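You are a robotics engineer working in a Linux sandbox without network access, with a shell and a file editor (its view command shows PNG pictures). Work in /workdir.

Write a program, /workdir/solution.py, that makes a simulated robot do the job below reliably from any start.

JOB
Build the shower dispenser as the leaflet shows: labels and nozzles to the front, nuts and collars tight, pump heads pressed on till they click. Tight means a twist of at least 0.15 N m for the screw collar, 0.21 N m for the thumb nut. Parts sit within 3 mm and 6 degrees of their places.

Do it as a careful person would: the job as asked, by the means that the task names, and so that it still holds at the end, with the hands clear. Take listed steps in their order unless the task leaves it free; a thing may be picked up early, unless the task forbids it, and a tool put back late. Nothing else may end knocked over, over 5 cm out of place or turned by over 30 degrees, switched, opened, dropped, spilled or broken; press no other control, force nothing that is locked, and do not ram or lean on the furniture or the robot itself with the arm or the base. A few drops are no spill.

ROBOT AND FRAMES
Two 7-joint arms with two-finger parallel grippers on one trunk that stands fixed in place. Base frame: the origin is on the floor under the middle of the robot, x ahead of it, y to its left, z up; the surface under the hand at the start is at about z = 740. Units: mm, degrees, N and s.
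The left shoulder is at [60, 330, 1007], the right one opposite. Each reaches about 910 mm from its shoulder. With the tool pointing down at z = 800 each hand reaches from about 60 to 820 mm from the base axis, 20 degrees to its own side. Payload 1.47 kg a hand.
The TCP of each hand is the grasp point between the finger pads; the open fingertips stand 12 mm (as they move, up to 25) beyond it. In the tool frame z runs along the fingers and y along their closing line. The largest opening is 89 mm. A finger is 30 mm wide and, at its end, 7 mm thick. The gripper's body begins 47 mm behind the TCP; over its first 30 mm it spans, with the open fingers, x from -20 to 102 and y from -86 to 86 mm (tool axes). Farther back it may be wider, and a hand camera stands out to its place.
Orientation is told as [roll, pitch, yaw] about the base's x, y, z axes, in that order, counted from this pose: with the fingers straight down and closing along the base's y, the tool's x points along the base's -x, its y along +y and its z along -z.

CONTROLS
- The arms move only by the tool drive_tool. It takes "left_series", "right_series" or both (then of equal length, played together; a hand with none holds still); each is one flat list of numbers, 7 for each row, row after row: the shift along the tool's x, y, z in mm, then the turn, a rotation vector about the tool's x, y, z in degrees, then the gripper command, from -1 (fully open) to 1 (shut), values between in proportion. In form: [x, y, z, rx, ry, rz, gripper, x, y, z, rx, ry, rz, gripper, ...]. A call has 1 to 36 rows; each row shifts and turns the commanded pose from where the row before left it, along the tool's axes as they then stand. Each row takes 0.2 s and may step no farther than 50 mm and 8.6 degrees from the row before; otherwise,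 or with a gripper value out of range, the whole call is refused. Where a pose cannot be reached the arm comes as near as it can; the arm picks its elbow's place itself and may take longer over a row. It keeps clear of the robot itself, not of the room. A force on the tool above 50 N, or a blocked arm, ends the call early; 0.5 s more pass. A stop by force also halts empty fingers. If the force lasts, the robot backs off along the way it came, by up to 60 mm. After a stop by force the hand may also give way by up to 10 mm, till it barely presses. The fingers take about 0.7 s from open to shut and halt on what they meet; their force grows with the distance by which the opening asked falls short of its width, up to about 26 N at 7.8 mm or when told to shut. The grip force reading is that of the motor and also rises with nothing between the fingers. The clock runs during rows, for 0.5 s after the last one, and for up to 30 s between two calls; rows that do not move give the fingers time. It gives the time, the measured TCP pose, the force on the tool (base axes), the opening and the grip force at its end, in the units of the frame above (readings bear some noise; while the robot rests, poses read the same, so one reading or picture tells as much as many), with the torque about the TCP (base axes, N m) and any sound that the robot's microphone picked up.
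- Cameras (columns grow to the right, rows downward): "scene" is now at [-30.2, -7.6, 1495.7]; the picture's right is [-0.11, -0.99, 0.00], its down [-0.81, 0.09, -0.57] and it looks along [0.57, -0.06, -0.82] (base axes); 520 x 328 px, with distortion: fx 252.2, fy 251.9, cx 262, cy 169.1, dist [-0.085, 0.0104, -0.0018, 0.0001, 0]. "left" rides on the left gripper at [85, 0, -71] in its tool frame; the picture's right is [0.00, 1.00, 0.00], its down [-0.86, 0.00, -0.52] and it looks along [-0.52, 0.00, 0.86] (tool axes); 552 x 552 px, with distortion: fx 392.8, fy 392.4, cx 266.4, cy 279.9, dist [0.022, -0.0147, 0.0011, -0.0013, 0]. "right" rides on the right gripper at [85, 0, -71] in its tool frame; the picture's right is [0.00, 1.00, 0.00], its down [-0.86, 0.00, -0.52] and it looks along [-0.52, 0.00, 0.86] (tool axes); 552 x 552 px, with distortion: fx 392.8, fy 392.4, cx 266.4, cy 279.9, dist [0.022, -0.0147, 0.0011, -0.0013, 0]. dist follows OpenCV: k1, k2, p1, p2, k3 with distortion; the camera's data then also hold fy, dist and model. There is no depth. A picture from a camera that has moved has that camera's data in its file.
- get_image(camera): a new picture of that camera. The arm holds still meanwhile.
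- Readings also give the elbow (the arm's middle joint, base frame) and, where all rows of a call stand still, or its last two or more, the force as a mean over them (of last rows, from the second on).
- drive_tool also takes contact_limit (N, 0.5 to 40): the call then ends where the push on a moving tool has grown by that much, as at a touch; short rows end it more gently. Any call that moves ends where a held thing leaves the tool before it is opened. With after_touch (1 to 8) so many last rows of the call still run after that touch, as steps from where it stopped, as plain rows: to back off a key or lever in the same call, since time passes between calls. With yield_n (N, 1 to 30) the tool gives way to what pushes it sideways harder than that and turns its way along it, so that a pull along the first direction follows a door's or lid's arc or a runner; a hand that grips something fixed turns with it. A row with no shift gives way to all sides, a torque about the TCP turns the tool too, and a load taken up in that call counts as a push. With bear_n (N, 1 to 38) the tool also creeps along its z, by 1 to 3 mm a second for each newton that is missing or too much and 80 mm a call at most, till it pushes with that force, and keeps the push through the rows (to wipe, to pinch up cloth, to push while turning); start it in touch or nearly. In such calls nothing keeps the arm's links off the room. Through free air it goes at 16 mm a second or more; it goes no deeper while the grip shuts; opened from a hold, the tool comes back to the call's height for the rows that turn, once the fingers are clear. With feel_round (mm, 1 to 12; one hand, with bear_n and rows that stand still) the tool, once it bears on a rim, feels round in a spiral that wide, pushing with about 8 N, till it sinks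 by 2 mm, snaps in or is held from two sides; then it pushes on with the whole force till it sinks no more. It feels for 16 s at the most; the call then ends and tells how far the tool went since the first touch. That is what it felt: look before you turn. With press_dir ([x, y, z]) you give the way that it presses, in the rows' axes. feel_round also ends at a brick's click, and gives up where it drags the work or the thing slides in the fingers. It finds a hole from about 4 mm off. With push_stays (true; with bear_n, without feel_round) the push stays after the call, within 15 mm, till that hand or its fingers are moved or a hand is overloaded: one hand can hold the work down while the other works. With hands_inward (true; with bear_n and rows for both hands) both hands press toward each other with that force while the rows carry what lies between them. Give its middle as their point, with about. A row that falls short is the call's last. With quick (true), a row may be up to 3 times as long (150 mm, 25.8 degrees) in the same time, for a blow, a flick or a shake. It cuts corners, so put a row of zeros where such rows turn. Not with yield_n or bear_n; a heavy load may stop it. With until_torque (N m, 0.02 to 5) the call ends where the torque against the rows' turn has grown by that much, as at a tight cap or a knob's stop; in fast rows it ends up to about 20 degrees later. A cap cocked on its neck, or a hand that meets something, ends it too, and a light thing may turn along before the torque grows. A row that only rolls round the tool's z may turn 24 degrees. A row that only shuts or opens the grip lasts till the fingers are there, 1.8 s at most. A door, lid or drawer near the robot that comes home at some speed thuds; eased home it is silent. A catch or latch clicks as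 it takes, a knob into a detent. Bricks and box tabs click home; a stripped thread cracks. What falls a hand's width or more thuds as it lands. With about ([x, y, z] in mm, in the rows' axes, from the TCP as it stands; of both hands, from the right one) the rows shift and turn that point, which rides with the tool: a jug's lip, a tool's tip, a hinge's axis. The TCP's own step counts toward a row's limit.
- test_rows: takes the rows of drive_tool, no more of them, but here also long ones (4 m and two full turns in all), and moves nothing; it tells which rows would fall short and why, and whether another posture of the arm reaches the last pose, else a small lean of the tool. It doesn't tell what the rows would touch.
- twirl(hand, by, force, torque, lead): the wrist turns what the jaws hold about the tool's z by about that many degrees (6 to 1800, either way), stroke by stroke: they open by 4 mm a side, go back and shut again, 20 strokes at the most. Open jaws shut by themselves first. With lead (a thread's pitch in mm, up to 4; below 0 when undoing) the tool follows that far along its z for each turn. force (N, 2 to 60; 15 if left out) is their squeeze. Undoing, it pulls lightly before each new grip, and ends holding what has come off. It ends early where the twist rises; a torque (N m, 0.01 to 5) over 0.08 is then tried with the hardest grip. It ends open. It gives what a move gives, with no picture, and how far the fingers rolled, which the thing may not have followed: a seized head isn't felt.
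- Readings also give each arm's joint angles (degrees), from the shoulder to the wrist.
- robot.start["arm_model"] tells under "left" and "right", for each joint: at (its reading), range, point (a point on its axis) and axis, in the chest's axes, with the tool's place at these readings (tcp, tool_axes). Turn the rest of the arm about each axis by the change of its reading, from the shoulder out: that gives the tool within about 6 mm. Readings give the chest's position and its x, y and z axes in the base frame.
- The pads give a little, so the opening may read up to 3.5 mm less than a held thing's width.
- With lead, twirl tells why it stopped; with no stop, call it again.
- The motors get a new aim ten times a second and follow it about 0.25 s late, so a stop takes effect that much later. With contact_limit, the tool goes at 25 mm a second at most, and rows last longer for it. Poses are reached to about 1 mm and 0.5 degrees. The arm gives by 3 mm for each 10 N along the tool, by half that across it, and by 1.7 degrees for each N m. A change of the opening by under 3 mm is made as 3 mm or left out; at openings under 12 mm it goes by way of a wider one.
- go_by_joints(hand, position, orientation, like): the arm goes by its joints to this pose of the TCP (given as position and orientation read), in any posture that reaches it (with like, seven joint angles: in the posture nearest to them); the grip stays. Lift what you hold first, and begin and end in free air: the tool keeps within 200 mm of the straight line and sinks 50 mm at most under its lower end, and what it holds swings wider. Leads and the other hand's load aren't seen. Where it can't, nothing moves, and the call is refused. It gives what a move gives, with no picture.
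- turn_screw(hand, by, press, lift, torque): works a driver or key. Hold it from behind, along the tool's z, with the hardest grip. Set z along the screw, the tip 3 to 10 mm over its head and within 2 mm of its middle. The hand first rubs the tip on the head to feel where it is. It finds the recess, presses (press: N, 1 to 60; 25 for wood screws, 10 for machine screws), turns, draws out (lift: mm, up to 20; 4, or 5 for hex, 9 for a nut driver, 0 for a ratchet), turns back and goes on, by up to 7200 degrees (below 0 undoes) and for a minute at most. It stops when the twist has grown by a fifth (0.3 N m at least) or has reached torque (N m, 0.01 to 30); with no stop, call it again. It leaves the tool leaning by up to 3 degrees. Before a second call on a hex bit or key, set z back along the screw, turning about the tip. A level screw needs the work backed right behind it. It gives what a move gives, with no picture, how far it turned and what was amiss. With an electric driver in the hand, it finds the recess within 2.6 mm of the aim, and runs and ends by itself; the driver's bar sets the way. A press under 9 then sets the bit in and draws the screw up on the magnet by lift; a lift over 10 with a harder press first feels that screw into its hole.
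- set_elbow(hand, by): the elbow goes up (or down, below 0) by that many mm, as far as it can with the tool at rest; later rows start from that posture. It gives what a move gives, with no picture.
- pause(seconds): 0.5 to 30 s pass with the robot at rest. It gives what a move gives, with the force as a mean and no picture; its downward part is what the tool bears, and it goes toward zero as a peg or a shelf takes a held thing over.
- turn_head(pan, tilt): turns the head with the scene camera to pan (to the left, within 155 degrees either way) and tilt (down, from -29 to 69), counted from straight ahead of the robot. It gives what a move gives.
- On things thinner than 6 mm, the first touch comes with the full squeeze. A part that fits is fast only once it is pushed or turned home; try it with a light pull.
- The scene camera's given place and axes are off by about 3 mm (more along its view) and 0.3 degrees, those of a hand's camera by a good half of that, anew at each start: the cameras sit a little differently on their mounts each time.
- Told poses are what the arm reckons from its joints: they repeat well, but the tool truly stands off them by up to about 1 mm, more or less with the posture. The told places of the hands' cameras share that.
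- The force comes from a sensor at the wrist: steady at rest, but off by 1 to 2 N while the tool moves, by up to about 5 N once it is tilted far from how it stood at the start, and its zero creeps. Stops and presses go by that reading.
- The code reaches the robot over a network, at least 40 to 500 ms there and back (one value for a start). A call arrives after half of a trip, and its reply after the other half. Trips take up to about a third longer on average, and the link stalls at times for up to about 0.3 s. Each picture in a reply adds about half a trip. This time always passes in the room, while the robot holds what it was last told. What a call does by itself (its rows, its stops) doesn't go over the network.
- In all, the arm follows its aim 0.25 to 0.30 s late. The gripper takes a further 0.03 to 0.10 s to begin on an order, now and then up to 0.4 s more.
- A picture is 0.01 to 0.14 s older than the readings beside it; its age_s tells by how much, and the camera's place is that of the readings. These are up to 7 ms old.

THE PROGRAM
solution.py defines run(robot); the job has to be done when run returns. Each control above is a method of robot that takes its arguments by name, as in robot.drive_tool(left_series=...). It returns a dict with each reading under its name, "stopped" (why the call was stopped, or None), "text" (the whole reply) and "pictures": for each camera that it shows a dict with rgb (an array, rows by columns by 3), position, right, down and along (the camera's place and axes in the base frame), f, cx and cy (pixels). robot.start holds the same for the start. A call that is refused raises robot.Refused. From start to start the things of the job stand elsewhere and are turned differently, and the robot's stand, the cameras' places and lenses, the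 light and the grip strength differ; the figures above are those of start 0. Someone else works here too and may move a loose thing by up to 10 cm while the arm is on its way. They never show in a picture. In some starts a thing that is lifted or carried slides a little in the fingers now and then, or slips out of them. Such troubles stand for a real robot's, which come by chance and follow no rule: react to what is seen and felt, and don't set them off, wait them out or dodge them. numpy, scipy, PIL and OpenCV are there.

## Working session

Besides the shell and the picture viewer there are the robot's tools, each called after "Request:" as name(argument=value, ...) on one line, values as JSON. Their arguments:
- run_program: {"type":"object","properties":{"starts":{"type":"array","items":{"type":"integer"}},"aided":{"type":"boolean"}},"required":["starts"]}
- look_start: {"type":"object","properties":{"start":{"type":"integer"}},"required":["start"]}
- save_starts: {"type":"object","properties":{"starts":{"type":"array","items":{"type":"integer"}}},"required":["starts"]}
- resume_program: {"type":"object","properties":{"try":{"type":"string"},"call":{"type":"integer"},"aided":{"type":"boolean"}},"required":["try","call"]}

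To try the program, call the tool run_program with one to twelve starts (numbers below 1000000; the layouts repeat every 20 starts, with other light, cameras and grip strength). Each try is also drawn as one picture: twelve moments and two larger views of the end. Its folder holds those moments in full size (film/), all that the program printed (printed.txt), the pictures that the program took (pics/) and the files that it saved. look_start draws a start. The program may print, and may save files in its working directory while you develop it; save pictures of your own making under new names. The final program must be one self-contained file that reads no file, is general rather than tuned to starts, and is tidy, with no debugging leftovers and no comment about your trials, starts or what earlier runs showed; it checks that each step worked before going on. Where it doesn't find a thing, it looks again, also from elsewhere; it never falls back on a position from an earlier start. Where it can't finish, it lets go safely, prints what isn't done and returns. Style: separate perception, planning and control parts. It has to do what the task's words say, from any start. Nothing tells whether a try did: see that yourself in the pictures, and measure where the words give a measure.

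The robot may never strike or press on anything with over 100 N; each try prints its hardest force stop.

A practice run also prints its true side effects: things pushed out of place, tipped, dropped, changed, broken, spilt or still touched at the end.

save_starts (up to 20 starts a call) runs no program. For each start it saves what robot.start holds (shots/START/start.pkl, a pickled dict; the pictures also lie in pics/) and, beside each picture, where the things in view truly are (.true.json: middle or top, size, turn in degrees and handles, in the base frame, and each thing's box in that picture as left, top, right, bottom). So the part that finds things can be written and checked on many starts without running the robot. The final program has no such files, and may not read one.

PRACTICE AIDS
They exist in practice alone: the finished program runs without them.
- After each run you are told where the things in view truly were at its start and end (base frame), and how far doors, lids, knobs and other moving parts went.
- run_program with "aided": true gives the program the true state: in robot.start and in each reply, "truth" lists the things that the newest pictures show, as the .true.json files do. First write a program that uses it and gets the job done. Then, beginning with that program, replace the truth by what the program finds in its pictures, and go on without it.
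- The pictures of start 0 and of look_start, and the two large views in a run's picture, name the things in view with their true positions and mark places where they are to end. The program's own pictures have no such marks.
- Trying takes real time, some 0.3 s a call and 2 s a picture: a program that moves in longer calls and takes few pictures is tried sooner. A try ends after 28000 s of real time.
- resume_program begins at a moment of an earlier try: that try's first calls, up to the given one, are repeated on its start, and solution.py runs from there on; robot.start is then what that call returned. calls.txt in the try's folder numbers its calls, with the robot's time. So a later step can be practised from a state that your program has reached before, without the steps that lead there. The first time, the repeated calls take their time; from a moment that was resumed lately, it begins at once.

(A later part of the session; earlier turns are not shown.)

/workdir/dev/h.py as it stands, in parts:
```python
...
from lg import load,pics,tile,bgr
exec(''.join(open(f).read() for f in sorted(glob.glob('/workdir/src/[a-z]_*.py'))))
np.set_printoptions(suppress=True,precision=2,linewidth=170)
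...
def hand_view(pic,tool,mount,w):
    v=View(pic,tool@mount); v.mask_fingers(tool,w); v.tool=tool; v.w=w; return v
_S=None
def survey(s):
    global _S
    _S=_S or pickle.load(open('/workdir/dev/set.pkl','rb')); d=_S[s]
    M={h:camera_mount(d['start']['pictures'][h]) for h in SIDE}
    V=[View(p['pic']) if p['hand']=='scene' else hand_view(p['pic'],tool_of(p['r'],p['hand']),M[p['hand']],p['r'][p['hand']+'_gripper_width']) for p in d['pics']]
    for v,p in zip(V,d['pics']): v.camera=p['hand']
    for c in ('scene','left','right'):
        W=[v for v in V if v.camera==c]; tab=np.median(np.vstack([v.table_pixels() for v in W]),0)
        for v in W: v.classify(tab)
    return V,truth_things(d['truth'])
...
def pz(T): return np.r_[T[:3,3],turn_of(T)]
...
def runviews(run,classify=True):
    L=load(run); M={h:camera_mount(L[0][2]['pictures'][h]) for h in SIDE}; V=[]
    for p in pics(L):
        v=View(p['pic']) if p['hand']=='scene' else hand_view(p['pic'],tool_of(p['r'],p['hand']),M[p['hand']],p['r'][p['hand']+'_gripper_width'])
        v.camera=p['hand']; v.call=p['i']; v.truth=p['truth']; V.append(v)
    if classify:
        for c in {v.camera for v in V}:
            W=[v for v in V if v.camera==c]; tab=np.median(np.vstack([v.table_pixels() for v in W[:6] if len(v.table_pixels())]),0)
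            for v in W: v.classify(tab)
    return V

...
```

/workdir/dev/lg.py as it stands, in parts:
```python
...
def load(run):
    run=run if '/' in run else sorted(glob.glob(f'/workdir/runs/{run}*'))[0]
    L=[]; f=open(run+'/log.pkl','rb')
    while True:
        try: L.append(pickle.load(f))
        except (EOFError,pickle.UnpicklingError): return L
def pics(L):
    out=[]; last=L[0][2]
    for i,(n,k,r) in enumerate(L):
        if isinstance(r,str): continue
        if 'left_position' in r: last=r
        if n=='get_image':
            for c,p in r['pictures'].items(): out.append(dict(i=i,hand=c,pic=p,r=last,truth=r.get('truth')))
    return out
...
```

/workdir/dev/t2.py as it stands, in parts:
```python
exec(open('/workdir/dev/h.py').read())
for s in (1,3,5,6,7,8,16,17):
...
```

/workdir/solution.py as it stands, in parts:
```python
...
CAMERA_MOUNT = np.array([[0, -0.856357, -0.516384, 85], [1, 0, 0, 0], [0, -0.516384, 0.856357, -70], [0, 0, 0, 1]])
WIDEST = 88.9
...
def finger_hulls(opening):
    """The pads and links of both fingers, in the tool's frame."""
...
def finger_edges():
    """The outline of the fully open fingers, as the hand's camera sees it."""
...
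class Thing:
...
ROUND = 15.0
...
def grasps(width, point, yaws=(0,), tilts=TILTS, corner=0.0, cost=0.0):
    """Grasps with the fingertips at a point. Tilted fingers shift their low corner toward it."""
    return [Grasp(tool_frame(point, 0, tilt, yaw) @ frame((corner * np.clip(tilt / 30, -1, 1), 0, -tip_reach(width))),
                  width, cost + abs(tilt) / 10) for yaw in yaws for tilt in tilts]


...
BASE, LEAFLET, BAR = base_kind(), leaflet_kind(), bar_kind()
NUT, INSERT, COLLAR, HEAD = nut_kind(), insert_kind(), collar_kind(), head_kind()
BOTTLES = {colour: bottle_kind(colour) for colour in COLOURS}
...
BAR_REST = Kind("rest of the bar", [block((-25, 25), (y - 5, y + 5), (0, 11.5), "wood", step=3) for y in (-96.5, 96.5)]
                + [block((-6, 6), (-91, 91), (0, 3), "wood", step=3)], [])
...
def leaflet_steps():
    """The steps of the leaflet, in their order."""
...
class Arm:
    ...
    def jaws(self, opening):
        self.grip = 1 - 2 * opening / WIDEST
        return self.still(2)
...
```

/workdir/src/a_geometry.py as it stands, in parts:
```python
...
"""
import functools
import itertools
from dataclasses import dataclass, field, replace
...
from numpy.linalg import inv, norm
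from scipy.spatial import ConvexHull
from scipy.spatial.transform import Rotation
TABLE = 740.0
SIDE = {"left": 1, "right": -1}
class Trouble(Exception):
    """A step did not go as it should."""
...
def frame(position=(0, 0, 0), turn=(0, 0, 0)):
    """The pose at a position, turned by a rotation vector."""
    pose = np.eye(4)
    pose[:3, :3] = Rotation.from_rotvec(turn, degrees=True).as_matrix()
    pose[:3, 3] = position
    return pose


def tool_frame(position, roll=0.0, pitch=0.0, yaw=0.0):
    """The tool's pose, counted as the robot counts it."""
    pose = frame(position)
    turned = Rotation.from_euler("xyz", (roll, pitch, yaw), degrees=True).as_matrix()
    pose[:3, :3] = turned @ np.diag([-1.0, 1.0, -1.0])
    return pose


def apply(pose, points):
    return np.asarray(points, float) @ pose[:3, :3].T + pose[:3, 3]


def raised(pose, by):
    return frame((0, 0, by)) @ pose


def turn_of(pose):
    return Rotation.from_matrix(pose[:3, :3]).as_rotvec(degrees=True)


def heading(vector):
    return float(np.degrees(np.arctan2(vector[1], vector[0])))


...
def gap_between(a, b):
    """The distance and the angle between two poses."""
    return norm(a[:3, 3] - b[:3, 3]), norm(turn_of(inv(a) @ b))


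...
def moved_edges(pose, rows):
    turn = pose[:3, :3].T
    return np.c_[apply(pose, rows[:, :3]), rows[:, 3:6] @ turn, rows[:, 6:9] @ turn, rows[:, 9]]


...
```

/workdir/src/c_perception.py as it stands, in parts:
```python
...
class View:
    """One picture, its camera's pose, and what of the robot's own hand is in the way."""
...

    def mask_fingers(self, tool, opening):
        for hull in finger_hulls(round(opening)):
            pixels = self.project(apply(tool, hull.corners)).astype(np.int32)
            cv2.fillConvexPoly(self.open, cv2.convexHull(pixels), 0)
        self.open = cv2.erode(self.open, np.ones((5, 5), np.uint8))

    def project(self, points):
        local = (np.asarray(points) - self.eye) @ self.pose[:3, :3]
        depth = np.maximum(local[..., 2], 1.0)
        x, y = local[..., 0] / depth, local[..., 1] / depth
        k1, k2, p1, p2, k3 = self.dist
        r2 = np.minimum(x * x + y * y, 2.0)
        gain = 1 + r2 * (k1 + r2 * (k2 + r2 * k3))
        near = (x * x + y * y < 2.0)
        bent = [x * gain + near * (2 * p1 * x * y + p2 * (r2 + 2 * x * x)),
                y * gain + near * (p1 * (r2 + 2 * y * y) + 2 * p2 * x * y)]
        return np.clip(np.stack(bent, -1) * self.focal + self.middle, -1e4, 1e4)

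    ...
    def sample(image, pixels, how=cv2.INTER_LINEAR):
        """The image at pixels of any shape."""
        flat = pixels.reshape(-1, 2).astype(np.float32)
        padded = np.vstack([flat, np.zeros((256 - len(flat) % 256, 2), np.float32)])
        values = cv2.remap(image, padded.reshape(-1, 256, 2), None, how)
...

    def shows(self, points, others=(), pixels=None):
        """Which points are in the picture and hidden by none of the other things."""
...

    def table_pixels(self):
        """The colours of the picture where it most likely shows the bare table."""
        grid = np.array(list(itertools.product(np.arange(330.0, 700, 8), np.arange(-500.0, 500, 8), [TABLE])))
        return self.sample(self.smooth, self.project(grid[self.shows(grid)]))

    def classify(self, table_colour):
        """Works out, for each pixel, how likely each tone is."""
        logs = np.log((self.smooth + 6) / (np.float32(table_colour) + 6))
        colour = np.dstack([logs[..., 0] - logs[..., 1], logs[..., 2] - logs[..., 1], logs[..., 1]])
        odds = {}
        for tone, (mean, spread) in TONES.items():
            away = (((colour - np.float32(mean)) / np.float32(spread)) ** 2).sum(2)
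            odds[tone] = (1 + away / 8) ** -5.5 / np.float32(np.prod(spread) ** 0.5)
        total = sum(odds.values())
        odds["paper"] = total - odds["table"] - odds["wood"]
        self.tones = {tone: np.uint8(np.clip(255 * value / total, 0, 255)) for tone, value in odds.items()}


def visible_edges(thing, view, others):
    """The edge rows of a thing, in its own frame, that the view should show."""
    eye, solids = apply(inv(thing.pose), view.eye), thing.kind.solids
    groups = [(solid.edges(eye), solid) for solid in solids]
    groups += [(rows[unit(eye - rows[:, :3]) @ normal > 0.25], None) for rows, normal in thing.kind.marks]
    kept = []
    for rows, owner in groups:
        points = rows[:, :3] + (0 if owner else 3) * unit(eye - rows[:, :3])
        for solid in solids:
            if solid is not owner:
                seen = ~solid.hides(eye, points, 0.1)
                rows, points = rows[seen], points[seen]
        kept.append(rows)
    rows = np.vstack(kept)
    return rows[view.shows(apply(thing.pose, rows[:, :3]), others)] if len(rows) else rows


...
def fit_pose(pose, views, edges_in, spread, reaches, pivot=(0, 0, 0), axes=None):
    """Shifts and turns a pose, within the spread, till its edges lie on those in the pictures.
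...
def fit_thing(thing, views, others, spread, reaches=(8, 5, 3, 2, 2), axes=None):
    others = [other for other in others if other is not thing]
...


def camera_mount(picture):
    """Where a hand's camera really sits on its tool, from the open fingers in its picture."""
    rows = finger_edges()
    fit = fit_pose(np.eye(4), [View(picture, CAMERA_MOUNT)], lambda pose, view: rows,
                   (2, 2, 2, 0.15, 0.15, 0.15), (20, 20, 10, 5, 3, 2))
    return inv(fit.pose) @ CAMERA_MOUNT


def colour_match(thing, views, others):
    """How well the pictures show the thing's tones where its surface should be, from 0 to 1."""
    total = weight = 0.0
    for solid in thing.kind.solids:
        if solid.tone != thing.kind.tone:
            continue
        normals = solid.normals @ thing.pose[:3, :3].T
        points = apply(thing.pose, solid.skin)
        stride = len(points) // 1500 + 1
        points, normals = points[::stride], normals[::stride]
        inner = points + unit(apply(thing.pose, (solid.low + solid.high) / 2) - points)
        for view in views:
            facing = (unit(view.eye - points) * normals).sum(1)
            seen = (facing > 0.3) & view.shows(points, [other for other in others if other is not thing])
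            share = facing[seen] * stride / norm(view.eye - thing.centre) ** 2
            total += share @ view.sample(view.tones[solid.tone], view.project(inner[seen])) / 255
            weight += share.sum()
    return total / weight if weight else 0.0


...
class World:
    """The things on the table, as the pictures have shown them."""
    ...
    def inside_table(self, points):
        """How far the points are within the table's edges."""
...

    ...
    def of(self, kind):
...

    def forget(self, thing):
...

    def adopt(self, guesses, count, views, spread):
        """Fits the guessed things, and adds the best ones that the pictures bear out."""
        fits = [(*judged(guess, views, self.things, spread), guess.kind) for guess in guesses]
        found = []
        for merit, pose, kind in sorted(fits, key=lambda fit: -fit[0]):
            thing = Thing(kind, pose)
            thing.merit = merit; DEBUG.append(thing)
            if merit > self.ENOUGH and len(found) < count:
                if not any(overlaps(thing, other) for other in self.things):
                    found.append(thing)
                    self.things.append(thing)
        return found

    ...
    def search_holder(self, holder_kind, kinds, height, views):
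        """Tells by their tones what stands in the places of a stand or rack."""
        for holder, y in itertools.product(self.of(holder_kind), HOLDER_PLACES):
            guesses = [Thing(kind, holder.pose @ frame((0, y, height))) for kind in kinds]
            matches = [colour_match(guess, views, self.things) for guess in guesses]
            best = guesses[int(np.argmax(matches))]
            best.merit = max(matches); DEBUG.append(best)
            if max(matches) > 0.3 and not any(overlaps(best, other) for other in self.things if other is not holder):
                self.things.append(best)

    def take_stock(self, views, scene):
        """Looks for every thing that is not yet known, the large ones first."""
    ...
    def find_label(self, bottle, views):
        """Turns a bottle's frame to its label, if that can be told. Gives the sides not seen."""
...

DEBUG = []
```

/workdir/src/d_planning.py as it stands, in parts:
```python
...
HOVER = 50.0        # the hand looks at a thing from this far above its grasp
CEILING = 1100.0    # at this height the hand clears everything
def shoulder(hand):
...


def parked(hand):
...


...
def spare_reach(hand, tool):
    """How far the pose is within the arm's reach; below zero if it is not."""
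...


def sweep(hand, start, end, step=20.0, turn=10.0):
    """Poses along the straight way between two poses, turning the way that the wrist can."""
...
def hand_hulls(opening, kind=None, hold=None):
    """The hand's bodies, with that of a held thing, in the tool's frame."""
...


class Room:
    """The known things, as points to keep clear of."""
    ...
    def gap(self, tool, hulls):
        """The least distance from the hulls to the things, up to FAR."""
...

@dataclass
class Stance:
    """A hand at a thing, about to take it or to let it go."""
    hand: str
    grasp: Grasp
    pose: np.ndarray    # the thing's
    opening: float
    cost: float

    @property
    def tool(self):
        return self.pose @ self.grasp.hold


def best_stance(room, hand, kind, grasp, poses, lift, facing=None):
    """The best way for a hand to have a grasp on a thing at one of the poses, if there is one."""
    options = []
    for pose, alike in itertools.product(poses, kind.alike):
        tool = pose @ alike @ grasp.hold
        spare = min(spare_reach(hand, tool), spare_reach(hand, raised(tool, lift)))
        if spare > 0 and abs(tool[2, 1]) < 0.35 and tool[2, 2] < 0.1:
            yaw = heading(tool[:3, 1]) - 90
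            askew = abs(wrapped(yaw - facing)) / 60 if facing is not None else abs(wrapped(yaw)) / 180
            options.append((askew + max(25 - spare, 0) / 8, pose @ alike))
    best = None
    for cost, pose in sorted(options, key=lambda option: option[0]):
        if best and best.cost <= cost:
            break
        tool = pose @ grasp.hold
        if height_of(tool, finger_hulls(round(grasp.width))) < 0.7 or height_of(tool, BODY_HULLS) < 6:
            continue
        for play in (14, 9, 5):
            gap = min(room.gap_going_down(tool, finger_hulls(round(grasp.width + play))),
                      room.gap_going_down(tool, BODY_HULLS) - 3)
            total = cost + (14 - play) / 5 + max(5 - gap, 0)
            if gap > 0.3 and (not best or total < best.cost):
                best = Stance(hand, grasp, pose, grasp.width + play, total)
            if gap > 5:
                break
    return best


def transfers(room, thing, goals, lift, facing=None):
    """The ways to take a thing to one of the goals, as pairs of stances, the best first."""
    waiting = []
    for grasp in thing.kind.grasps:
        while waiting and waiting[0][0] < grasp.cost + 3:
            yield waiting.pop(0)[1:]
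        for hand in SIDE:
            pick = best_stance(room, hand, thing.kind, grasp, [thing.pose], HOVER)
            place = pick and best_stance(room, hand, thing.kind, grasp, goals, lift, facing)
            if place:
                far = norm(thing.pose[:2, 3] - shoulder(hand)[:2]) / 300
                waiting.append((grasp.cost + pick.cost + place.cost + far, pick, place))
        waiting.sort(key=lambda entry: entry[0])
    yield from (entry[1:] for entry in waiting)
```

```bash
cd /workdir; python3 - <<'EOF'
p='/workdir/src/c_perception.py'; s=open(p).read()
i=s.index('    def mask_fingers('); j=s.index('    def project(')
s=s[:i]+'''    def without(self, pose, hulls):
        """The same view, with the pixels left out that show the hulls at that pose."""
        covered = np.zeros_like(self.open)
        for hull in hulls:
            corners = apply(pose, hull.corners)
            corners = corners[(corners - self.eye) @ self.pose[:3, 2] > 5]
            if len(corners) > 2:
                cv2.fillConvexPoly(covered, cv2.convexHull(self.project(corners).astype(np.int32)), 1)
        view = copy.copy(self)
        view.open = self.open & (1 - cv2.dilate(covered, np.ones((5, 5), np.uint8)))
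        return view

'''+s[j:]
i=s.index('def camera_mount('); j=s.index('def colour_match(')
s=s[:i]+'''def fit_closely(thing, views, others, spread, axes=None, around=2.5):
    """Fits a thing to close pictures from several beginnings, as its edges may be taken for each other."""
    turn = np.eye(3) if axes is None else axes[:3, :3]
    fits = [fit_thing(thing, views, others, spread, (16, 10, 6, 4, 3, 2), axes)]
    for shift in [np.zeros(3), *np.diag(np.minimum(spread[:3], around)), *-np.diag(np.minimum(spread[:3], around))]:
        if not 0 < norm(shift) <= 1:
            begin = Thing(thing.kind, frame(turn @ shift) @ thing.pose)
            fits.append(fit_thing(begin, views, others, spread, (6, 4, 3, 2, 2), axes))
    return max(fits, key=lambda fit: fit.support)


def fit_together(things, views, others, spread):
    """Fits things that are joined as one body, and moves them all."""
    local = [inv(things[0].pose) @ thing.pose for thing in things]

    def edges_in(pose, view):
        posed = [Thing(thing.kind, pose @ place) for thing, place in zip(things, local)]
        return np.vstack([moved_edges(place, visible_edges(one, view, [o for o in posed if o is not one] + others))
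                          for one, place in zip(posed, local)])

    fit = fit_pose(things[0].pose, views, edges_in, spread, (7, 4, 3, 2))
    for thing, place in zip(things, local):
        thing.pose = fit.pose @ place
    return fit


def fit_held(thing, view, tool):
    """Where a held thing is: where it was in the fingers, unless the picture shows that it has slid."""
    kept = fit_thing(thing, [view], [], (0.25, 0.1, 0.15, 0, 0.2, 0.5), (3, 2, 2), tool)
    slid = fit_closely(thing, [view], [], (5, 0.3, 5, 0.5, 6, 2), tool, 5)
    trace(f"held {kept.support:.2f} {slid.support:.2f}", change(thing.pose, kept.pose, tool), change(thing.pose, slid.pose, tool))  #DEV
    return slid if slid.support > kept.support + 0.12 else kept


def camera_mount(pictures):
    """Where a hand's camera really sits on its tool, from the open fingers in its pictures."""
    rows = finger_edges()
    fit = fit_pose(np.eye(4), [View(picture, CAMERA_MOUNT) for picture in pictures], lambda pose, view: rows,
                   np.array((2, 2, 2, 0.15, 0.15, 0.15)) / np.sqrt(len(pictures)), (20, 20, 10, 5, 3, 2))
    return inv(fit.pose) @ CAMERA_MOUNT


'''+s[j:]
s=s.replace("            thing.merit = merit; DEBUG.append(thing)\n","            thing.merit = merit; DEBUG.append(thing)  #DEV\n")
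s=s.replace("            best.merit = max(matches); DEBUG.append(best)\n","            best.merit = max(matches); DEBUG.append(best)  #DEV\n")
s=s.replace("\n\nDEBUG = []\n","")
open(p,'w').write(s)
p='/workdir/src/a_geometry.py'; s=open(p).read()
s=s.replace("import functools\n","import copy\nimport functools\n").replace("import ConvexHull","import ConvexHull, cKDTree")
open(p,'w').write(s)

p='/workdir/src/d_planning.py'; s=open(p).read()
s=s.replace('''def transfers(room, thing, goals, lift, facing=None):
    """The ways to take a thing to one of the goals, as pairs of stances, the best first."""
    waiting = []
    for grasp in thing.kind.grasps:
''','''def transfers(room, thing, goals, lift, facing=None, firm=True):
    """The ways to take a thing to one of the goals, as pairs of stances, the best first."""
    waiting = []
    for grasp in (grasp for grasp in thing.kind.grasps if grasp.firm or not firm):
''')
s+='''

@dataclass
class Plan:
    """How one hand takes a thing from where it is to somewhere else."""
    thing: Thing
    pick: Stance
    place: Stance
    lift: float         # the carry ends this far above the place
    approach: list
    carry: list

    @property
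    def cost(self):
        return self.pick.grasp.cost + self.pick.cost + self.place.cost


def plans(things, thing, goals, lift, facing=None, firm=True):
    """The ways, with their routes, to take a thing to one of the goals, the best first."""
    room = Room([other for other in things if other is not thing])
    for pick, place in itertools.islice(transfers(room, thing, goals, lift, facing, firm), 30):
        hulls = hand_hulls(pick.grasp.width, thing.kind, pick.grasp.hold)
        carry = room.route(pick.hand, pick.tool, raised(place.tool, lift), hulls)
        approach = carry and Room(things).route(pick.hand, parked(pick.hand), raised(pick.tool, HOVER),
                                                hand_hulls(pick.opening))
        if approach:
            yield Plan(thing, pick, place, lift, approach, carry)


def free_spots(world, things, thing, count=3):
    """Open places on the table, in good reach, to put a thing down for a new grasp."""
    spots = np.array(list(itertools.product(np.arange(260.0, 640, 15), np.arange(-480.0, 481, 15), [TABLE])))
    points = Room([other for other in things if other is not thing]).points
    room = world.inside_table(spots) + 10
    for height in (0, 30, 60):
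        high = points[points[:, 2] > TABLE + height, :2]
        room = np.minimum(room, cKDTree(high).query(spots[:, :2])[0] - height) if len(high) else room
    room -= thing.kind.radius
    worth = np.minimum(room, 55) - norm(spots - (400, 0, TABLE), axis=1) / 20 - norm(spots - thing.centre, axis=1) / 40
    worth[room < 12] = -np.inf
    found = []
    while len(found) < count and np.isfinite(worth.max()):
        found.append(spots[worth.argmax()])
        worth[norm(spots - found[-1], axis=1) < 90] = -np.inf
    return found


def viewpoints(things, point, bearing, height, away=110.0):
    """Hands with routes to look down at a point, with the camera about toward the bearing."""
    room, hulls = Room(things), hand_hulls(WIDEST)
    hands = sorted(SIDE, key=lambda hand: norm(point - shoulder(hand)))
    for turn, pitch, higher, hand in itertools.product((0, 25, -25, 50, -50), (0, 20, -20), (0, 50), hands):
        eye = point + apply(frame(turn=(0, 0, bearing + turn)), (away, 0, height + higher))
        tool = tool_frame(eye, 0, pitch, bearing + turn + 180) @ frame(-CAMERA_MOUNT[:3, 3])
        if spare_reach(hand, tool) > 0 and room.gap(tool, hulls) > 25:
            route = room.route(hand, parked(hand), tool, hulls)
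            if route:
                yield hand, route
'''
open(p,'w').write(s)
EOF
cat > src/e_control.py <<'EOF'


# ======================================================================================
# Control
# ======================================================================================

def row_steps(start, poses, step, turn=8.0):
    """The shifts and turns, along the tool's axes, that lead through the poses in small steps."""
    steps = []
    for pose in poses:
        change = inv(start) @ pose
        spin = turn_of(change)
        count = int(np.ceil(max(norm(change[:3, 3]) / step, norm(spin) / turn, 1) - 1e-6))
        steps += [[*(change[:3, 3] @ frame(turn=spin * i / count)[:3, :3] / count), *(spin / count)]
                  for i in range(count)]
        start = pose
    return steps


class Arm:
    """One arm, with its gripper and its camera."""

    ELBOW_UP = [-29, -30, 0, 125, 0, 85, -139]

    def __init__(self, robot, hand):
        self.robot, self.hand = robot, hand
        self.mount, self.table_colour = CAMERA_MOUNT, None
        self.grip, self.heard, self.is_parked = -1.0, "", False
        self.note(robot.start)
        self.aim = self.tool

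    def note(self, reply):
        """Takes the readings from a reply."""
        self.tool = tool_frame(reply[self.hand + "_position"], *reply[self.hand + "_orientation"])
        self.opening = reply[self.hand + "_gripper_width"]
        self.force = np.array(reply[self.hand + "_force"], float)
        self.heard += str(reply.get("heard") or "")
        return reply

    def series(self, steps):
        return {self.hand + "_series": [float(value) for step in steps for value in (*step, self.grip)]}

    def drive(self, poses, step=30.0, **options):
        """Moves through the poses. Tells whether a touch ended the move."""
        steps, self.is_parked = row_steps(self.aim, poses, step), False
        for first in range(0, len(steps), 36):
            stopped = self.note(self.robot.drive_tool(**self.series(steps[first:first + 36]), **options))["stopped"]
            if stopped:
                self.aim = self.tool
                if "as much as was asked" not in stopped:
                    raise Trouble(f"the {self.hand} arm {stopped}")
                return True
        self.aim = poses[-1]
        return False

    def wound(self, start, corners, step, turn):
        return [pose for a, b in zip([start, *corners], corners) for pose in sweep(self.hand, a, b, step, turn)]

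    def can_follow(self, corners):
        """Whether the robot itself finds every pose along the corners in reach."""
        steps = row_steps(self.aim, self.wound(self.aim, corners, 250, 60), 1000, 180)
        try:
            return "fall short" not in self.robot.test_rows(**self.series(steps[:36]))["text"]
        except self.robot.Refused:
            return False

    def travel(self, corners):
        """Goes through free air along a route."""
        self.drive(self.wound(self.aim, corners, 28, 8))
        self.pause()
        distance, angle = gap_between(self.tool, corners[-1])
        if distance > 8 or angle > 4:
            raise Trouble(f"the {self.hand} arm ended {distance:.0f} mm and {angle:.0f} degrees short of its pose")

    def pause(self):
        self.note(self.robot.pause(seconds=0.5))

    def settle(self, pose, within=0.5):
        """Makes a short move through free air, and corrects it by the readings."""
        for _ in range(4):
            distance, angle = gap_between(self.tool, pose)
            if distance < within and angle < 0.25:
                return
            self.aim = self.tool
            self.drive([pose], 12)

    def feel(self, pose, limit=4.0, step=1.5):
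        """Moves slowly toward a pose. Tells whether it touched something."""
        return self.drive([pose], step, contact_limit=limit)

    def back_off(self, height):
        self.drive([raised(self.aim, height)], 12)

    def open(self, opening=WIDEST):
        self.grip = max(1 - 2 * opening / WIDEST, -1.0)
        self.drive([self.aim] * 2)

    def shut(self):
        self.grip = 1.0
        self.drive([self.aim] * 3)

    def twirl(self, by, lead, torque):
        """Turns what is between the jaws. Gives why it stopped, if it did, and how far the fingers rolled."""
        reply = self.note(self.robot.twirl(hand=self.hand, by=by, force=15, torque=torque, lead=lead))
        self.aim, self.grip = self.tool, 1 - 2 * self.opening / WIDEST
        return reply["stopped"], abs(reply.get("fingers rolled", by))

    def park(self, corners):
        """Goes out of the way along a route, and takes up the posture with the elbow up."""
        self.drive(corners)
        self.open()
        home = parked(self.hand)
        try:
            self.note(self.robot.go_by_joints(hand=self.hand, position=home[:3, 3].tolist(),
                                              orientation=[0, 0, SIDE[self.hand] * 70], like=self.ELBOW_UP))
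        except self.robot.Refused:
            self.pause()
        self.aim, self.is_parked = self.tool, True

    def photo(self):
        """A picture from the arm at rest, with the tool's pose and the opening."""
        self.pause()
        return self.robot.get_image(camera=self.hand)["pictures"][self.hand], self.tool, self.opening

    def view_of(self, picture, tool, opening):
        return View(picture, tool @ self.mount).without(tool, finger_hulls(round(opening)))

    def look(self):
        view = self.view_of(*self.photo())
        view.classify(self.table_colour)
        return view

    def scan(self, places):
        """Takes pictures from above the places, given as (x, y, yaw) for the left hand."""
        side, photos = SIDE[self.hand], []
        for x, y, yaw in places:
            self.travel([tool_frame((x, side * y, CEILING - 20), yaw=side * yaw)])
            photos.append(self.photo())
        self.park(self.wound(self.aim, [parked(self.hand)], 28, 8))
        if self.table_colour is None:
            self.mount = camera_mount([photo[0] for photo in photos])
            self.table_colour = table_colour([self.view_of(*photo) for photo in photos])
        views = [self.view_of(*photo) for photo in photos]
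        for view in views:
            view.classify(self.table_colour)
        return views
EOF
python3 - <<'EOF'
p='/workdir/src/c_perception.py'; s=open(p).read()
i=s.index('    def table_pixels('); j=s.index('    def classify(')
s=s[:i]+s[j:]
s=s.replace("def classify(self, table_colour):","def classify(self, table):").replace("np.float32(table_colour)","np.float32(table)")
s=s.replace('''def visible_edges(''','''def table_colour(views):
    """The colour of the table in a camera's pictures: most of what they show of it is bare."""
    grid = np.array(list(itertools.product(np.arange(330.0, 700, 8), np.arange(-500.0, 500, 8), [TABLE])))
    return np.median(np.vstack([view.sample(view.smooth, view.project(grid[view.shows(grid)])) for view in views]), 0)


def visible_edges(''',1)
open(p,'w').write(s)
EOF
cat > src/f_job.py <<'EOF'


# ======================================================================================
# The job
# ======================================================================================

FIRST_SCAN = ((300, 350, 20), (470, 350, 15), (640, 350, 15), (640, 110, 0), (470, 110, 0), (300, 110, 0))
SECOND_SCAN = ((230, 480, 90), (420, 560, 130), (600, 420, 180), (620, 140, 180), (450, 140, 180), (450, 360, 180),
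               (250, 250, 90), (220, 60, 0))
SEEN = 0.4          # this share of a thing's edges has to show in a close picture
ATTEMPTS = 8


def nearby_offsets(pitch=0.7, reach=2.2):
    """Small shifts to try when a part does not go in, the nearest first."""
    grid = [pitch * np.array([i + j / 2, j * 0.866, 0]) for i in range(-5, 6) for j in range(-5, 6)]
    return sorted((p for p in grid if norm(p) <= reach), key=lambda p: (round(norm(p), 2), -round(abs(p[0]), 2)))


class Job:
    """Finds the parts and fits them one by one, looking and feeling whether each step has worked."""

    def __init__(self, robot):
        self.robot, self.steps = robot, leaflet_steps()
        self.arms = {hand: Arm(robot, hand) for hand in SIDE}
        self.world, self.views = None, []
        self.held = None    # the thing in a hand, and the tool's pose in its frame

    # ---------------------------------------------------------------- what is where

    @property
    def base(self):
        return self.world.of(BASE)[0]

    def built(self):
        return [self.base] + [step.part for step in self.steps if step.part]

    def loose(self, kind):
        return [thing for thing in self.world.of(kind) if thing not in self.built()]

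    def seat(self, step):
        """Where the part of a step belongs, centred on the part that it goes on."""
        seat = self.base.pose @ frame(step.seat)
        if step.on:
            seat[:2, 3] = apply(step.on.part.pose, (0, 0, step.on.kind.skin[:, 2].max()))[:2]
        return seat

    def missing(self):
        """The kinds of which fewer things are known than the job needs."""
        kinds = [BASE, LEAFLET] + [step.kind for step in self.steps]
        return [kind for kind in dict.fromkeys(kinds) if len(self.world.of(kind)) < kinds.count(kind)]

    def survey(self):
        """Looks over the whole table anew, and from other sides too if something is missing."""
        scene = View(self.robot.get_image(camera="scene")["pictures"]["scene"])
        scene.classify(table_colour([scene]))
        self.views = [view for arm in self.arms.values() for view in arm.scan(FIRST_SCAN)]
        self.world = self.world or World(self.views)
        kept = self.built() + self.world.of(LEAFLET) + self.world.of(BAR_REST) if self.world.of(BASE) else []
        for scan in (None, SECOND_SCAN):
            self.views += [view for arm in self.arms.values() for view in arm.scan(scan)] if scan else []
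            self.world.things = list(kept)
            self.world.take_stock(self.views, scene)
            trace("survey", len(self.world.things), [kind.name for kind in self.missing()])  #DEV
            if not self.missing():
                break
        if not self.world.of(BASE):
            raise Trouble("the base is not to be seen")

    def look_from(self, point, bearing, height):
        """Has a parked hand take a picture of a point, with the camera toward the bearing."""
        for hand, route in itertools.islice(viewpoints(self.world.things, point, bearing, height), 6):
            arm = self.arms[hand]
            if arm.can_follow(route):
                arm.travel(route)
                view = arm.look()
                self.withdraw(arm)
                return [view]
        return []

    def read_label(self, bottle):
        """Finds the side of a bottle that has the label, looking at further sides if need be."""
        views = list(self.views)
        for turn in range(4):
            unseen = self.world.find_label(bottle, views)
            if not unseen:
                return
            fronts = -sum(pose[:3, 0] for pose in unseen[:2]) if turn == 0 else -unseen[turn % len(unseen)][:3, 0]
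            views += self.look_from(bottle.centre, heading(fronts), 200)
        self.world.forget(bottle)
        raise Trouble(f"the label of the {bottle.kind.name} is not to be seen")

    # ---------------------------------------------------------------- choosing what to do

    def plans_to_seat(self, things, thing, step):
        goal = raised(self.base.pose @ frame(step.seat), step.loose)
        return plans(things, thing, [goal], step.entry - step.loose + 25, heading(goal[:3, 0]))

    def plans_to_relay(self, later, thing, step):
        """Ways to put a thing down where it can be grasped well once the later things stand."""
        for spot, rest in itertools.product(free_spots(self.world, later, thing), thing.kind.rests[:1]):
            goals = [frame(spot, (0, 0, yaw)) @ rest.pose for yaw in np.arange(0, min(thing.kind.period, 360), 45)]
            for plan in itertools.islice(plans(self.world.things, thing, goals, 25, firm=False), 6):
                others = [other for other in later if other is not thing]
                if next(self.plans_to_seat(others, Thing(thing.kind, plan.place.pose), step), None):
                    yield plan

    def workable(self, candidates):
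        """The first of the plans that the arm can follow from where it is."""
        for plan in itertools.islice(candidates, 10):
            if self.arms[plan.pick.hand].can_follow([*plan.approach, plan.pick.tool, *plan.carry, plan.place.tool]):
                return plan
            trace("short", plan.pick.hand)  #DEV
        return None

    # ---------------------------------------------------------------- taking and carrying

    def sight(self, thing, views, spread):
        """Finds a thing anew in close pictures; the last of them has to show it."""
        fit = fit_closely(thing, views, self.world.things, spread)
        last = fit_thing(Thing(thing.kind, fit.pose), views[-1:], [o for o in self.world.things if o is not thing],
                         (0.5, 0.5, 0.5, 0, 0, 0), (2,))
        trace(f"sight {fit.support:.2f} {last.support:.2f} {last.count}", change(thing.pose, fit.pose))  #DEV
        if last.support < SEEN:
            self.world.forget(thing)
            raise Trouble(f"the {thing.kind.name} is no longer where it was")
        thing.pose = fit.pose

    def take(self, plan):
        """Grasps a thing, looking at it from above and from close by."""
        arm, thing, grasp = self.arms[plan.pick.hand], plan.thing, plan.pick.grasp
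        thing.pose, turning = plan.pick.pose, 0 if thing.kind.period == ROUND else 4
        arm.travel(plan.approach)
        arm.open(plan.pick.opening)
        views = [arm.look()]
        self.sight(thing, views, (3, 3, 0.7, 0, 0, turning))
        arm.settle(raised(thing.pose @ grasp.hold, HOVER - 15))
        views.append(arm.look())
        self.sight(thing, views, (2, 2, 1, 0, 0, turning))
        arm.settle(raised(thing.pose @ grasp.hold, HOVER - 15))
        if arm.feel(thing.pose @ grasp.hold, step=3) and arm.tool[2, 3] > (thing.pose @ grasp.hold)[2, 3] + 2:
            self.world.forget(thing)
            raise Trouble(f"something is in the way of the fingers at the {thing.kind.name}")
        self.sight(thing, views + [arm.look()], (1, 1, 1, 0, 0, turning))
        arm.settle(thing.pose @ grasp.hold, 1.2)
        arm.shut()
        trace("width", arm.opening, change(thing.pose @ grasp.hold, arm.tool, arm.tool))  #DEV
        if not -4 < arm.opening - grasp.width < 2.5:
            arm.open(plan.pick.opening)
            self.world.forget(thing)
            raise Trouble(f"the fingers missed the {thing.kind.name}")
        view = arm.look()
        off_middle = (inv(grasp.hold) - inv(arm.tool) @ thing.pose)[1, 3]
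        thing.pose = frame(off_middle * arm.tool[:3, 1]) @ thing.pose
        fit = fit_thing(thing, [view], self.world.things, (0.4, 0.2, 0.1, 0, 0, turning / 2), (5, 3, 2, 2), arm.tool)
        trace(f"gripped {fit.support:.2f}", change(thing.pose, fit.pose, arm.tool))  #DEV
        self.world.forget(thing)
        self.held = (thing, inv(fit.pose) @ arm.tool)
        return arm

    def carry(self, arm, plan):
        """Lifts the held thing, gently at first, and takes it to above its place."""
        rise = plan.carry[0][2, 3] - arm.tool[2, 3]
        if arm.feel(raised(arm.aim, min(rise, 18)), 12, 3):
            raise Trouble(f"the {plan.thing.kind.name} does not come free")
        arm.travel([raised(arm.aim, max(rise - 18, 0)), *plan.carry])

    def check_hold(self, arm):
        """Looks where the held thing is in the fingers. Gives the view of what lies beyond it."""
        thing, hold = self.held
        view = arm.look()
        thing.pose = arm.tool @ inv(hold)
        fit = fit_held(thing, view, arm.tool)
        if arm.opening < 3 or fit.support < SEEN / 2:
            raise Trouble(f"the {thing.kind.name} is not in the fingers as it was")
        thing.pose, self.held = fit.pose, (thing, inv(fit.pose) @ arm.tool)
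        return view.without(thing.pose, thing.kind.solids)

    def let_go(self, arm, opening):
        thing, hold = self.held
        thing.pose, self.held = arm.tool @ inv(hold), None
        self.world.things.append(thing)
        arm.open(opening)
        return thing

    def withdraw(self, arm):
        """Parks an empty hand."""
        if not arm.is_parked:
            route = Room(self.world.things).route(arm.hand, arm.aim, parked(arm.hand), hand_hulls(arm.opening))
            arm.park(arm.wound(arm.aim, route or [raised(arm.aim, 100), parked(arm.hand)], 28, 8))

    def relay(self, plan):
        """Takes a thing to an open place on the table."""
        arm = self.take(plan)
        self.carry(arm, plan)
        self.check_hold(arm)
        goal = plan.place.pose @ self.held[1]
        arm.settle(raised(goal, 12))
        arm.feel(raised(goal, -5), 3)
        self.let_go(arm, plan.place.opening).pose[2, 3] = plan.place.pose[2, 3]
        arm.back_off(HOVER)
        self.withdraw(arm)

    # ---------------------------------------------------------------- fitting a part

    def find_seat(self, step, views):
        """Measures the dispenser, and the part that the step's part goes on, in close pictures."""
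        built = self.built()
        before = self.base.pose  #DEV
        fit = fit_together(built, views, [t for t in self.world.things if t not in built], (1.5, 1.5, 1, 0, 0, 0.3))
        trace(f"built {fit.support:.2f} {fit.count}", change(before, fit.pose))  #DEV
        if step.on:
            fit = fit_thing(step.on.part, views, self.world.things, (0.5, 0.5, 0, 0, 0, 0), (5, 3, 2, 2))
            trace(f"on {fit.support:.2f} {fit.count}", change(step.on.part.pose, fit.pose))  #DEV
            step.on.part.pose = fit.pose

    def lower_in(self, arm, step, goal):
        """Lowers the held part onto its place, trying beside it where it is caught on a rim."""
        lowest, middle, offsets = step.entry + 3, np.zeros(3), iter(nearby_offsets())
        height = lowest
        for _ in range(40):
            offset = next(offsets, None)
            if offset is None:
                break
            aim = frame(middle + self.base.pose[:3, :3] @ offset) @ goal
            if arm.tool[2, 3] - goal[2, 3] < height + 1:
                arm.back_off(3)
            arm.settle(raised(aim, arm.tool[2, 3] - goal[2, 3]), 0.4)
            for limit in (3.5, 10):
                arm.feel(raised(arm.aim, goal[2, 3] - 4 - arm.aim[2, 3]), limit)
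                height = arm.tool[2, 3] - goal[2, 3]
                trace(f"touch {limit} h={height:.1f}", (arm.tool - goal)[:2, 3], arm.force, arm.heard)  #DEV
                if height < step.loose + 2:
                    return height
                if height > step.entry - 2.5:
                    break
            if height < lowest - 6:
                lowest, middle, offsets = height, (arm.tool - goal)[:3, 3] * (1, 1, 0), iter(nearby_offsets()[1:])
        raise Trouble(f"the {step.name} does not go in")

    def tighten(self, arm, step, height):
        """Screws a nut or collar down till the twist has risen to its torque."""
        turns_left = (height + 3) / step.lead * 360
        for _ in range(8):
            stopped, rolled = arm.twirl(float(np.clip(turns_left, 60, 1800)), step.lead, step.torque)
            trace("twirl", stopped, rolled, arm.tool[2, 3], arm.heard)  #DEV
            turns_left -= rolled
            if stopped and "torque asked for" in stopped:
                return
            if turns_left <= 0:
                break
        raise Trouble(f"the {step.name} does not get tight")

    def press_on(self, arm, step, goal):
        """Pushes a held head down till it clicks."""
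        arm.heard = ""
        for limit in (6, 10, 15, 20, 28):
            arm.feel(raised(arm.aim, goal[2, 3] - 10 - arm.aim[2, 3]), limit, 1)
            trace(f"press {limit} h={arm.tool[2, 3] - goal[2, 3]:.1f}", arm.force, arm.heard)  #DEV
            if "click" in arm.heard:
                return
        raise Trouble(f"the {step.name} does not click")

    def fit_part(self, plan, step):
        """Takes a part to its place and makes it fast."""
        arm = self.take(plan)
        self.carry(arm, plan)
        alike = inv(raised(self.base.pose @ frame(step.seat), step.loose)) @ plan.place.pose
        views = []
        for above in (25, 5):
            arm.settle(raised(self.seat(step) @ alike @ self.held[1], step.entry + above), 1.5)
            views.append(self.check_hold(arm))
            self.find_seat(step, views)
        goal = self.seat(step) @ alike @ self.held[1]
        height = self.lower_in(arm, step, goal)
        if step.clicks:
            self.press_on(arm, step, goal)
        upright_hold = self.seat(step) @ alike @ step.kind.grasps[0].hold
        if step.torque and gap_between(goal, upright_hold)[0] < 1.5:
            part, self.held = self.held[0], None
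            self.world.things.append(part)
        else:
            part = self.let_go(arm, plan.place.opening)
            if step.torque:
                arm.back_off(25)
                arm.settle(raised(upright_hold, height + 25))
                arm.feel(raised(upright_hold, height), step=3)
        part.pose = self.seat(step) @ alike
        if step.torque:
            self.tighten(arm, step, height)
        arm.back_off(HOVER - 15)
        self.confirm(arm, step, part)
        self.withdraw(arm)

    def confirm(self, arm, step, part):
        """Looks whether a part sits in its place."""
        view = arm.look()
        built = self.built()
        fit_together(built, [view], [t for t in self.world.things if t not in built], (1.5, 1.5, 1, 0, 0, 0.3))
        alike = min(step.kind.alike, key=lambda turn: gap_between(self.seat(step) @ turn, part.pose)[1])
        part.pose = self.seat(step) @ alike
        fit = fit_closely(part, [view], self.world.things, (0.4, 0.4, 3, 0, 0, 0 if step.kind.period == ROUND else 3))
        trace(f"confirm {fit.support:.2f} {fit.count}", change(part.pose, fit.pose))  #DEV
        part.pose, step.part = fit.pose, part

    # ---------------------------------------------------------------- the whole

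    def recover(self):
        """After trouble: puts down what is held, and parks both hands."""
        for arm in self.arms.values():
            if arm.is_parked:
                continue
            self.held = None
            arm.open(min(arm.opening + 10, WIDEST))
            self.withdraw(arm)

    def do_step(self, step):
        """One attempt at a step: it fits the part, or moves it to where it can be grasped better."""
        if not self.loose(step.kind):
            self.survey()
        if not self.loose(step.kind):
            raise Trouble(f"no {step.kind.name} is to be found")
        for thing in self.loose(step.kind):
            if thing.kind in BOTTLES.values() and not thing.front_known:
                self.read_label(thing)
        firsts = [next(self.plans_to_seat(self.world.things, thing, step), None) for thing in self.loose(step.kind)]
        for first in sorted(filter(None, firsts), key=lambda plan: plan.cost):
            plan = self.workable(self.plans_to_seat(self.world.things, first.thing, step))
            if plan:
                trace("PLAN", step.name, plan.pick.hand, plan.cost, plan.thing.centre)  #DEV
                return self.fit_part(plan, step)
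        for thing in self.loose(step.kind):
            plan = self.workable(self.plans_to_relay(self.world.things, thing, step))
            if plan:
                trace("RELAY", step.name, plan.pick.hand, plan.cost, plan.thing.centre, plan.place.pose[:3, 3])  #DEV
                return self.relay(plan)
        self.survey()
        raise Trouble(f"there is no way to take the {step.kind.name} to its place")

    def make_room(self):
        """Moves small parts into the open that could not be grasped beside the finished dispenser."""
        for kind in (COLLAR, HEAD):
            step = next(step for step in self.steps if step.kind is kind)
            earlier = self.steps[:self.steps.index(step)]
            for thing in self.loose(kind):
                later = [t for t in self.world.things if t.kind not in [s.kind for s in earlier]]
                later += [Thing(s.kind, self.base.pose @ frame(s.seat)) for s in earlier]
                direct = next(self.plans_to_seat(later, thing, step), None)
                if direct is None or direct.cost > 9:
                    plan = self.workable(self.plans_to_relay(later + self.world.things, thing, step))
                    if plan:
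                        trace("EARLY", kind.name, plan.pick.hand, plan.cost, plan.thing.centre, plan.place.pose[:3, 3])  #DEV
                        self.attempt(self.relay, plan)

    def attempt(self, action, *arguments):
        try:
            action(*arguments)
        except Trouble as trouble:
            print(f"Trouble: {trouble}.")
            self.recover()

    def build(self):
        for arm in self.arms.values():
            arm.park([raised(arm.aim, CEILING - arm.aim[2, 3]), parked(arm.hand)])
        self.survey()
        self.make_room()
        for step in self.steps:
            for _ in range(ATTEMPTS):
                if not step.part:
                    self.attempt(self.do_step, step)
            if not step.part:
                return


def run(robot):
    job = Job(robot)
    job.build()
    undone = [step.name for step in job.steps if not step.part]
    print("Not done: " + ", ".join(undone) + "." if undone else "The dispenser is built.")
EOF
cat > dev/rec.py <<'EOF'


# ---- development recorder (never part of the final file)
import pickle as _pickle, time as _time
DEBUG = []
_trace = []; _count = [0]
def trace(*a):
    f = lambda v: np.array2string(np.round(v, 1) + 0.0, separator=',', suppress_small=True).replace(' ', '') if isinstance(v, np.ndarray) else '%.1f' % v if isinstance(v, float) else str(v)
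    if _trace: _trace[0].write(f'{_count[0]} ' + ' '.join(map(f, a)) + '\n'); _trace[0].flush()
    elif VERBOSE: __builtins__.print(*map(f, a)) if hasattr(__builtins__, 'print') else __builtins__['print'](*map(f, a))
VERBOSE = False
def change(a, b, axes=None):
    R = np.eye(3) if axes is None else axes[:3, :3]
    return np.r_[(b - a)[:3, 3] @ R, turn_of(b @ inv(a)) @ R]
class Recorder:
    def __init__(s, robot):
        s.robot = robot; s.Refused = robot.Refused; s.start = robot.start; s.file = open('log.pkl', 'wb')
        _trace.append(open('trace.txt', 'w'))
        s.put('start', {}, robot.start)
    def put(s, name, kw, r):
        if isinstance(r, dict):
            r = dict(r)
            if r.get('pictures'): r['pictures'] = {k: dict(p, rgb=np.asarray(p['rgb'])) for k, p in r['pictures'].items()}
            if r.get('heard') and 'click' not in str(r['heard']): trace('HEARD', r['heard'])
        _pickle.dump((name, kw, r), s.file); s.file.flush()
    def __getattr__(s, name):
        def call(**kw):
            _count[0] += 1
            try: r = getattr(s.robot, name)(**kw)
            except s.Refused as e:
                s.put(name, kw, 'REFUSED ' + str(e)); trace('REFUSED', name, e); raise
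            s.put(name, kw, r); return r
        return call
_run = run
def run(robot):
    global print
    real = print
    def print(*a): real(*a); trace('PRINT', *a)
    _run(Recorder(robot))
EOF
cat > dev/build.sh <<'EOF'
#!/bin/bash
# dev/build.sh [final]
cd /workdir
if [ "$1" = final ]; then cat src/[a-z]_*.py | grep -v '#DEV$' > solution.py; else cat src/[a-z]_*.py dev/rec.py $1 > solution.py; fi
python3 -c "import ast;ast.parse(open('solution.py').read())"; wc -l solution.py
EOF
chmod +x dev/build.sh; dev/build.sh
python3 - <<'EOF'
p='/workdir/dev/h.py'; s=open(p).read()
s=s.replace("for f in sorted(glob.glob('/workdir/src/[a-z]_*.py'))))","for f in sorted(glob.glob('/workdir/src/[a-z]_*.py'))+['/workdir/dev/rec.py']))")
s=s.replace("v=View(pic,tool@mount); v.mask_fingers(tool,w);","v=View(pic,tool@mount).without(tool,finger_hulls(round(w)));")
s=s.replace("camera_mount(d['start']['pictures'][h])","camera_mount([p['pic'] for p in d['pics'] if p['hand']==h][:6])")
s=s.replace("camera_mount(L[0][2]['pictures'][h])","camera_mount([p['pic'] for p in pics(L) if p['hand']==h][:6])")
s=s.replace("tab=np.median(np.vstack([v.table_pixels() for v in W]),0)","tab=table_colour(W)").replace("tab=np.median(np.vstack([v.table_pixels() for v in W[:6] if len(v.table_pixels())]),0)","tab=table_colour(W[:6])")
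open(p,'w').write(s)
EOF
OMP_NUM_THREADS=1 python3 -c "
exec(open('/workdir/dev/h.py').read())
V,T=survey(0); print(len(V))
d=pickle.load(open('dev/set.pkl','rb'))
for s in range(4):
  for h in SIDE: print(pz(inv(camera_mount([d[s]['start']['pictures'][h]]))@camera_mount([p['pic'] for p in d[s]['pics'] if p['hand']==h])))
"
```

```text
1689 solution.py
13
[-0.04  0.01 -0.04  0.    0.01  0.  ]
[ 0.03  0.03 -0.04 -0.   -0.01  0.01]
[-0.04  0.01 -0.03 -0.    0.01 -0.02]
[ 0.   -0.06 -0.07 -0.01 -0.   -0.01]
[-0.05  0.04 -0.1  -0.    0.01 -0.03]
[ 0.01  0.   -0.05  0.   -0.    0.  ]
[-0.01  0.    0.   -0.01 -0.01 -0.01]
[ 0.02  0.01 -0.03 -0.   -0.    0.02]
```

Request:
run_program(starts=[2,4])

```text
start 2: the program ran to its end; ended at 3679 s after 1788 calls; force stops 0; side effects: none; picture: runs/018_start2/film.png
truly, at the start (base frame, mm): shampoo refill bottle middle [555.0, 189.0, 801.0], turned -9.0 degrees; pump insert middle [571.0, -495.0, 815.0], turned -55.0 degrees; shampoo tag middle [340.0, 213.0, 765.0], turned -80.0 degrees; conditioner refill bottle middle [594.0, 277.0, 801.0], turned 11.0 degrees; pump insert middle [616.0, -463.0, 815.0], turned -55.0 degrees; conditioner tag middle [322.0, 321.0, 765.0], turned -80.0 degrees; body wash refill bottle middle [456.0, 283.0, 801.0], turned -32.0 degrees; body wash tag middle [331.0, 267.0, 765.0], turned -80.0 degrees; locking bar middle [346.0, -8.0, 754.0], turned -99.0 degrees; screw collar middle [358.0, -241.0, 748.0], turned 82.0 degrees; pump head middle [596.0, -261.0, 749.0], turned -73.0 degrees; screw collar middle [332.0, -328.0, 748.0], turned -114.0 degrees; pump head middle [580.0, -357.0, 749.0], turned -52.0 degrees; screw collar middle [440.0, -348.0,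 748.0], turned -60.0 degrees; pump head middle [478.0, -252.0, 749.0], turned -40.0 degrees; thumb nut middle [437.0, 189.0, 747.0], turned 62.0 degrees
truly, at the end (base frame, mm): shampoo refill bottle middle [572.0, 18.0, 807.0], turned -88.0 degrees; pump insert middle [572.0, 18.0, 838.0], turned -56.0 degrees; shampoo tag middle [340.0, 213.0, 765.0], turned -80.0 degrees; conditioner refill bottle middle [572.0, -50.0, 807.0], turned -88.0 degrees; pump insert middle [572.0, -50.0, 838.0], turned -74.0 degrees; conditioner tag middle [322.0, 321.0, 765.0], turned -80.0 degrees; body wash refill bottle middle [572.0, -118.0, 807.0], turned -89.0 degrees; pump insert middle [572.0, -118.0, 838.0], turned -92.0 degrees; body wash tag middle [331.0, 267.0, 765.0], turned -80.0 degrees; locking bar middle [572.0, -51.0, 849.0], turned -90.0 degrees; screw collar middle [572.0, 18.0, 865.0], turned 81.0 degrees; pump head middle [596.0, -261.0, 749.0], turned -73.0 degrees; screw collar middle [572.0, -50.0, 865.0], turned -101.0 degrees; pump head middle [580.0, -357.0, 749.0], turned -52.0 degrees; screw collar middle [572.0, -119.0, 878.0], turned 15.0 degrees; pump head middle [478.0, -252.0, 749.0], turned -40.0 degrees
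Trouble: the right arm stopped in row 14 (right hand): the held thing left the tool; the commanded pose is now the measured one.
Trouble: the collar of the blue bottle does not go in.
Trouble: no screw collar is to be found.
Trouble: no screw collar is to be found.
Trouble: no screw collar is to be found.
Trouble: no screw collar is to be found.
Trouble: no screw collar is to be found.
Trouble: no screw collar is to be found.
Trouble: no screw collar is to be found.
Not done: collar of the blue bottle, head of the orange bottle, head of the green bottle, head of the blue bottle, orange tag, green tag, blue tag.

start 4: the program ran to its end; ended at 2657 s after 1689 calls; force stops 0; side effects: none; picture: runs/018_start4/film.png
truly, at the start (base frame, mm): shampoo refill bottle middle [375.0, 534.0, 801.0], turned -5.0 degrees; pump insert middle [405.0, -307.0, 815.0], turned -111.0 degrees; shampoo tag middle [251.0, 386.0, 765.0], turned -113.0 degrees; conditioner refill bottle middle [473.0, 442.0, 801.0], turned -167.0 degrees; pump insert middle [456.0, -326.0, 815.0], turned -111.0 degrees; conditioner tag middle [294.0, 487.0, 765.0], turned -113.0 degrees; body wash refill bottle middle [435.0, 293.0, 801.0], turned -180.0 degrees; pump insert middle [508.0, -346.0, 815.0], turned -111.0 degrees; body wash tag middle [273.0, 436.0, 765.0], turned -113.0 degrees; locking bar middle [275.0, 175.0, 754.0], turned -82.0 degrees; screw collar middle [377.0, 27.0, 748.0], turned -99.0 degrees; pump head middle [492.0, -171.0, 749.0], turned -49.0 degrees; screw collar middle [338.0, -233.0, 748.0], turned -116.0 degrees; pump head middle [413.0, -161.0, 749.0], turned -91.0 degrees; screw collar middle [266.0, -261.0, 748.0], turned 121.0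 degrees; pump head middle [334.0, -48.0, 749.0], turned -8.0 degrees
truly, at the end (base frame, mm): shampoo refill bottle middle [473.0, 169.0, 807.0], turned -90.0 degrees; pump insert middle [472.0, 100.0, 838.0], turned -89.0 degrees; shampoo tag middle [251.0, 386.0, 765.0], turned -113.0 degrees; conditioner refill bottle middle [472.0, 100.0, 807.0], turned -89.0 degrees; pump insert middle [473.0, 169.0, 838.0], turned -89.0 degrees; conditioner tag middle [294.0, 487.0, 765.0], turned -113.0 degrees; body wash refill bottle middle [472.0, 32.0, 807.0], turned -90.0 degrees; pump insert middle [472.0, 31.0, 838.0], turned -138.0 degrees; body wash tag middle [273.0, 436.0, 765.0], turned -113.0 degrees; locking bar middle [472.0, 101.0, 849.0], turned 90.0 degrees; screw collar middle [473.0, 169.0, 865.0], turned -119.0 degrees; pump head middle [384.0, 37.0, 748.0], turned -174.0 degrees; screw collar middle [472.0, 32.0, 865.0], turned -106.0 degrees; pump head middle [292.0, 244.0, 749.0], turned -59.0 degrees; screw collar middle [472.0, 100.0, 865.0], turned 115.0 degrees; pump head middle [386.0, 292.0, 748.0], turned 133.0 degrees
Trouble: the head of the orange bottle does not go in.
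Trouble: the head of the orange bottle does not go in.
Trouble: the head of the orange bottle does not go in.
Trouble: the pump head is no longer where it was.
Trouble: the pump head is no longer where it was.
Trouble: something is in the way of the fingers at the pump head.
Trouble: the pump head is no longer where it was.
Trouble: the pump head is no longer where it was.
Not done: head of the orange bottle, head of the green bottle, head of the blue bottle, orange tag, green tag, blue tag.
```

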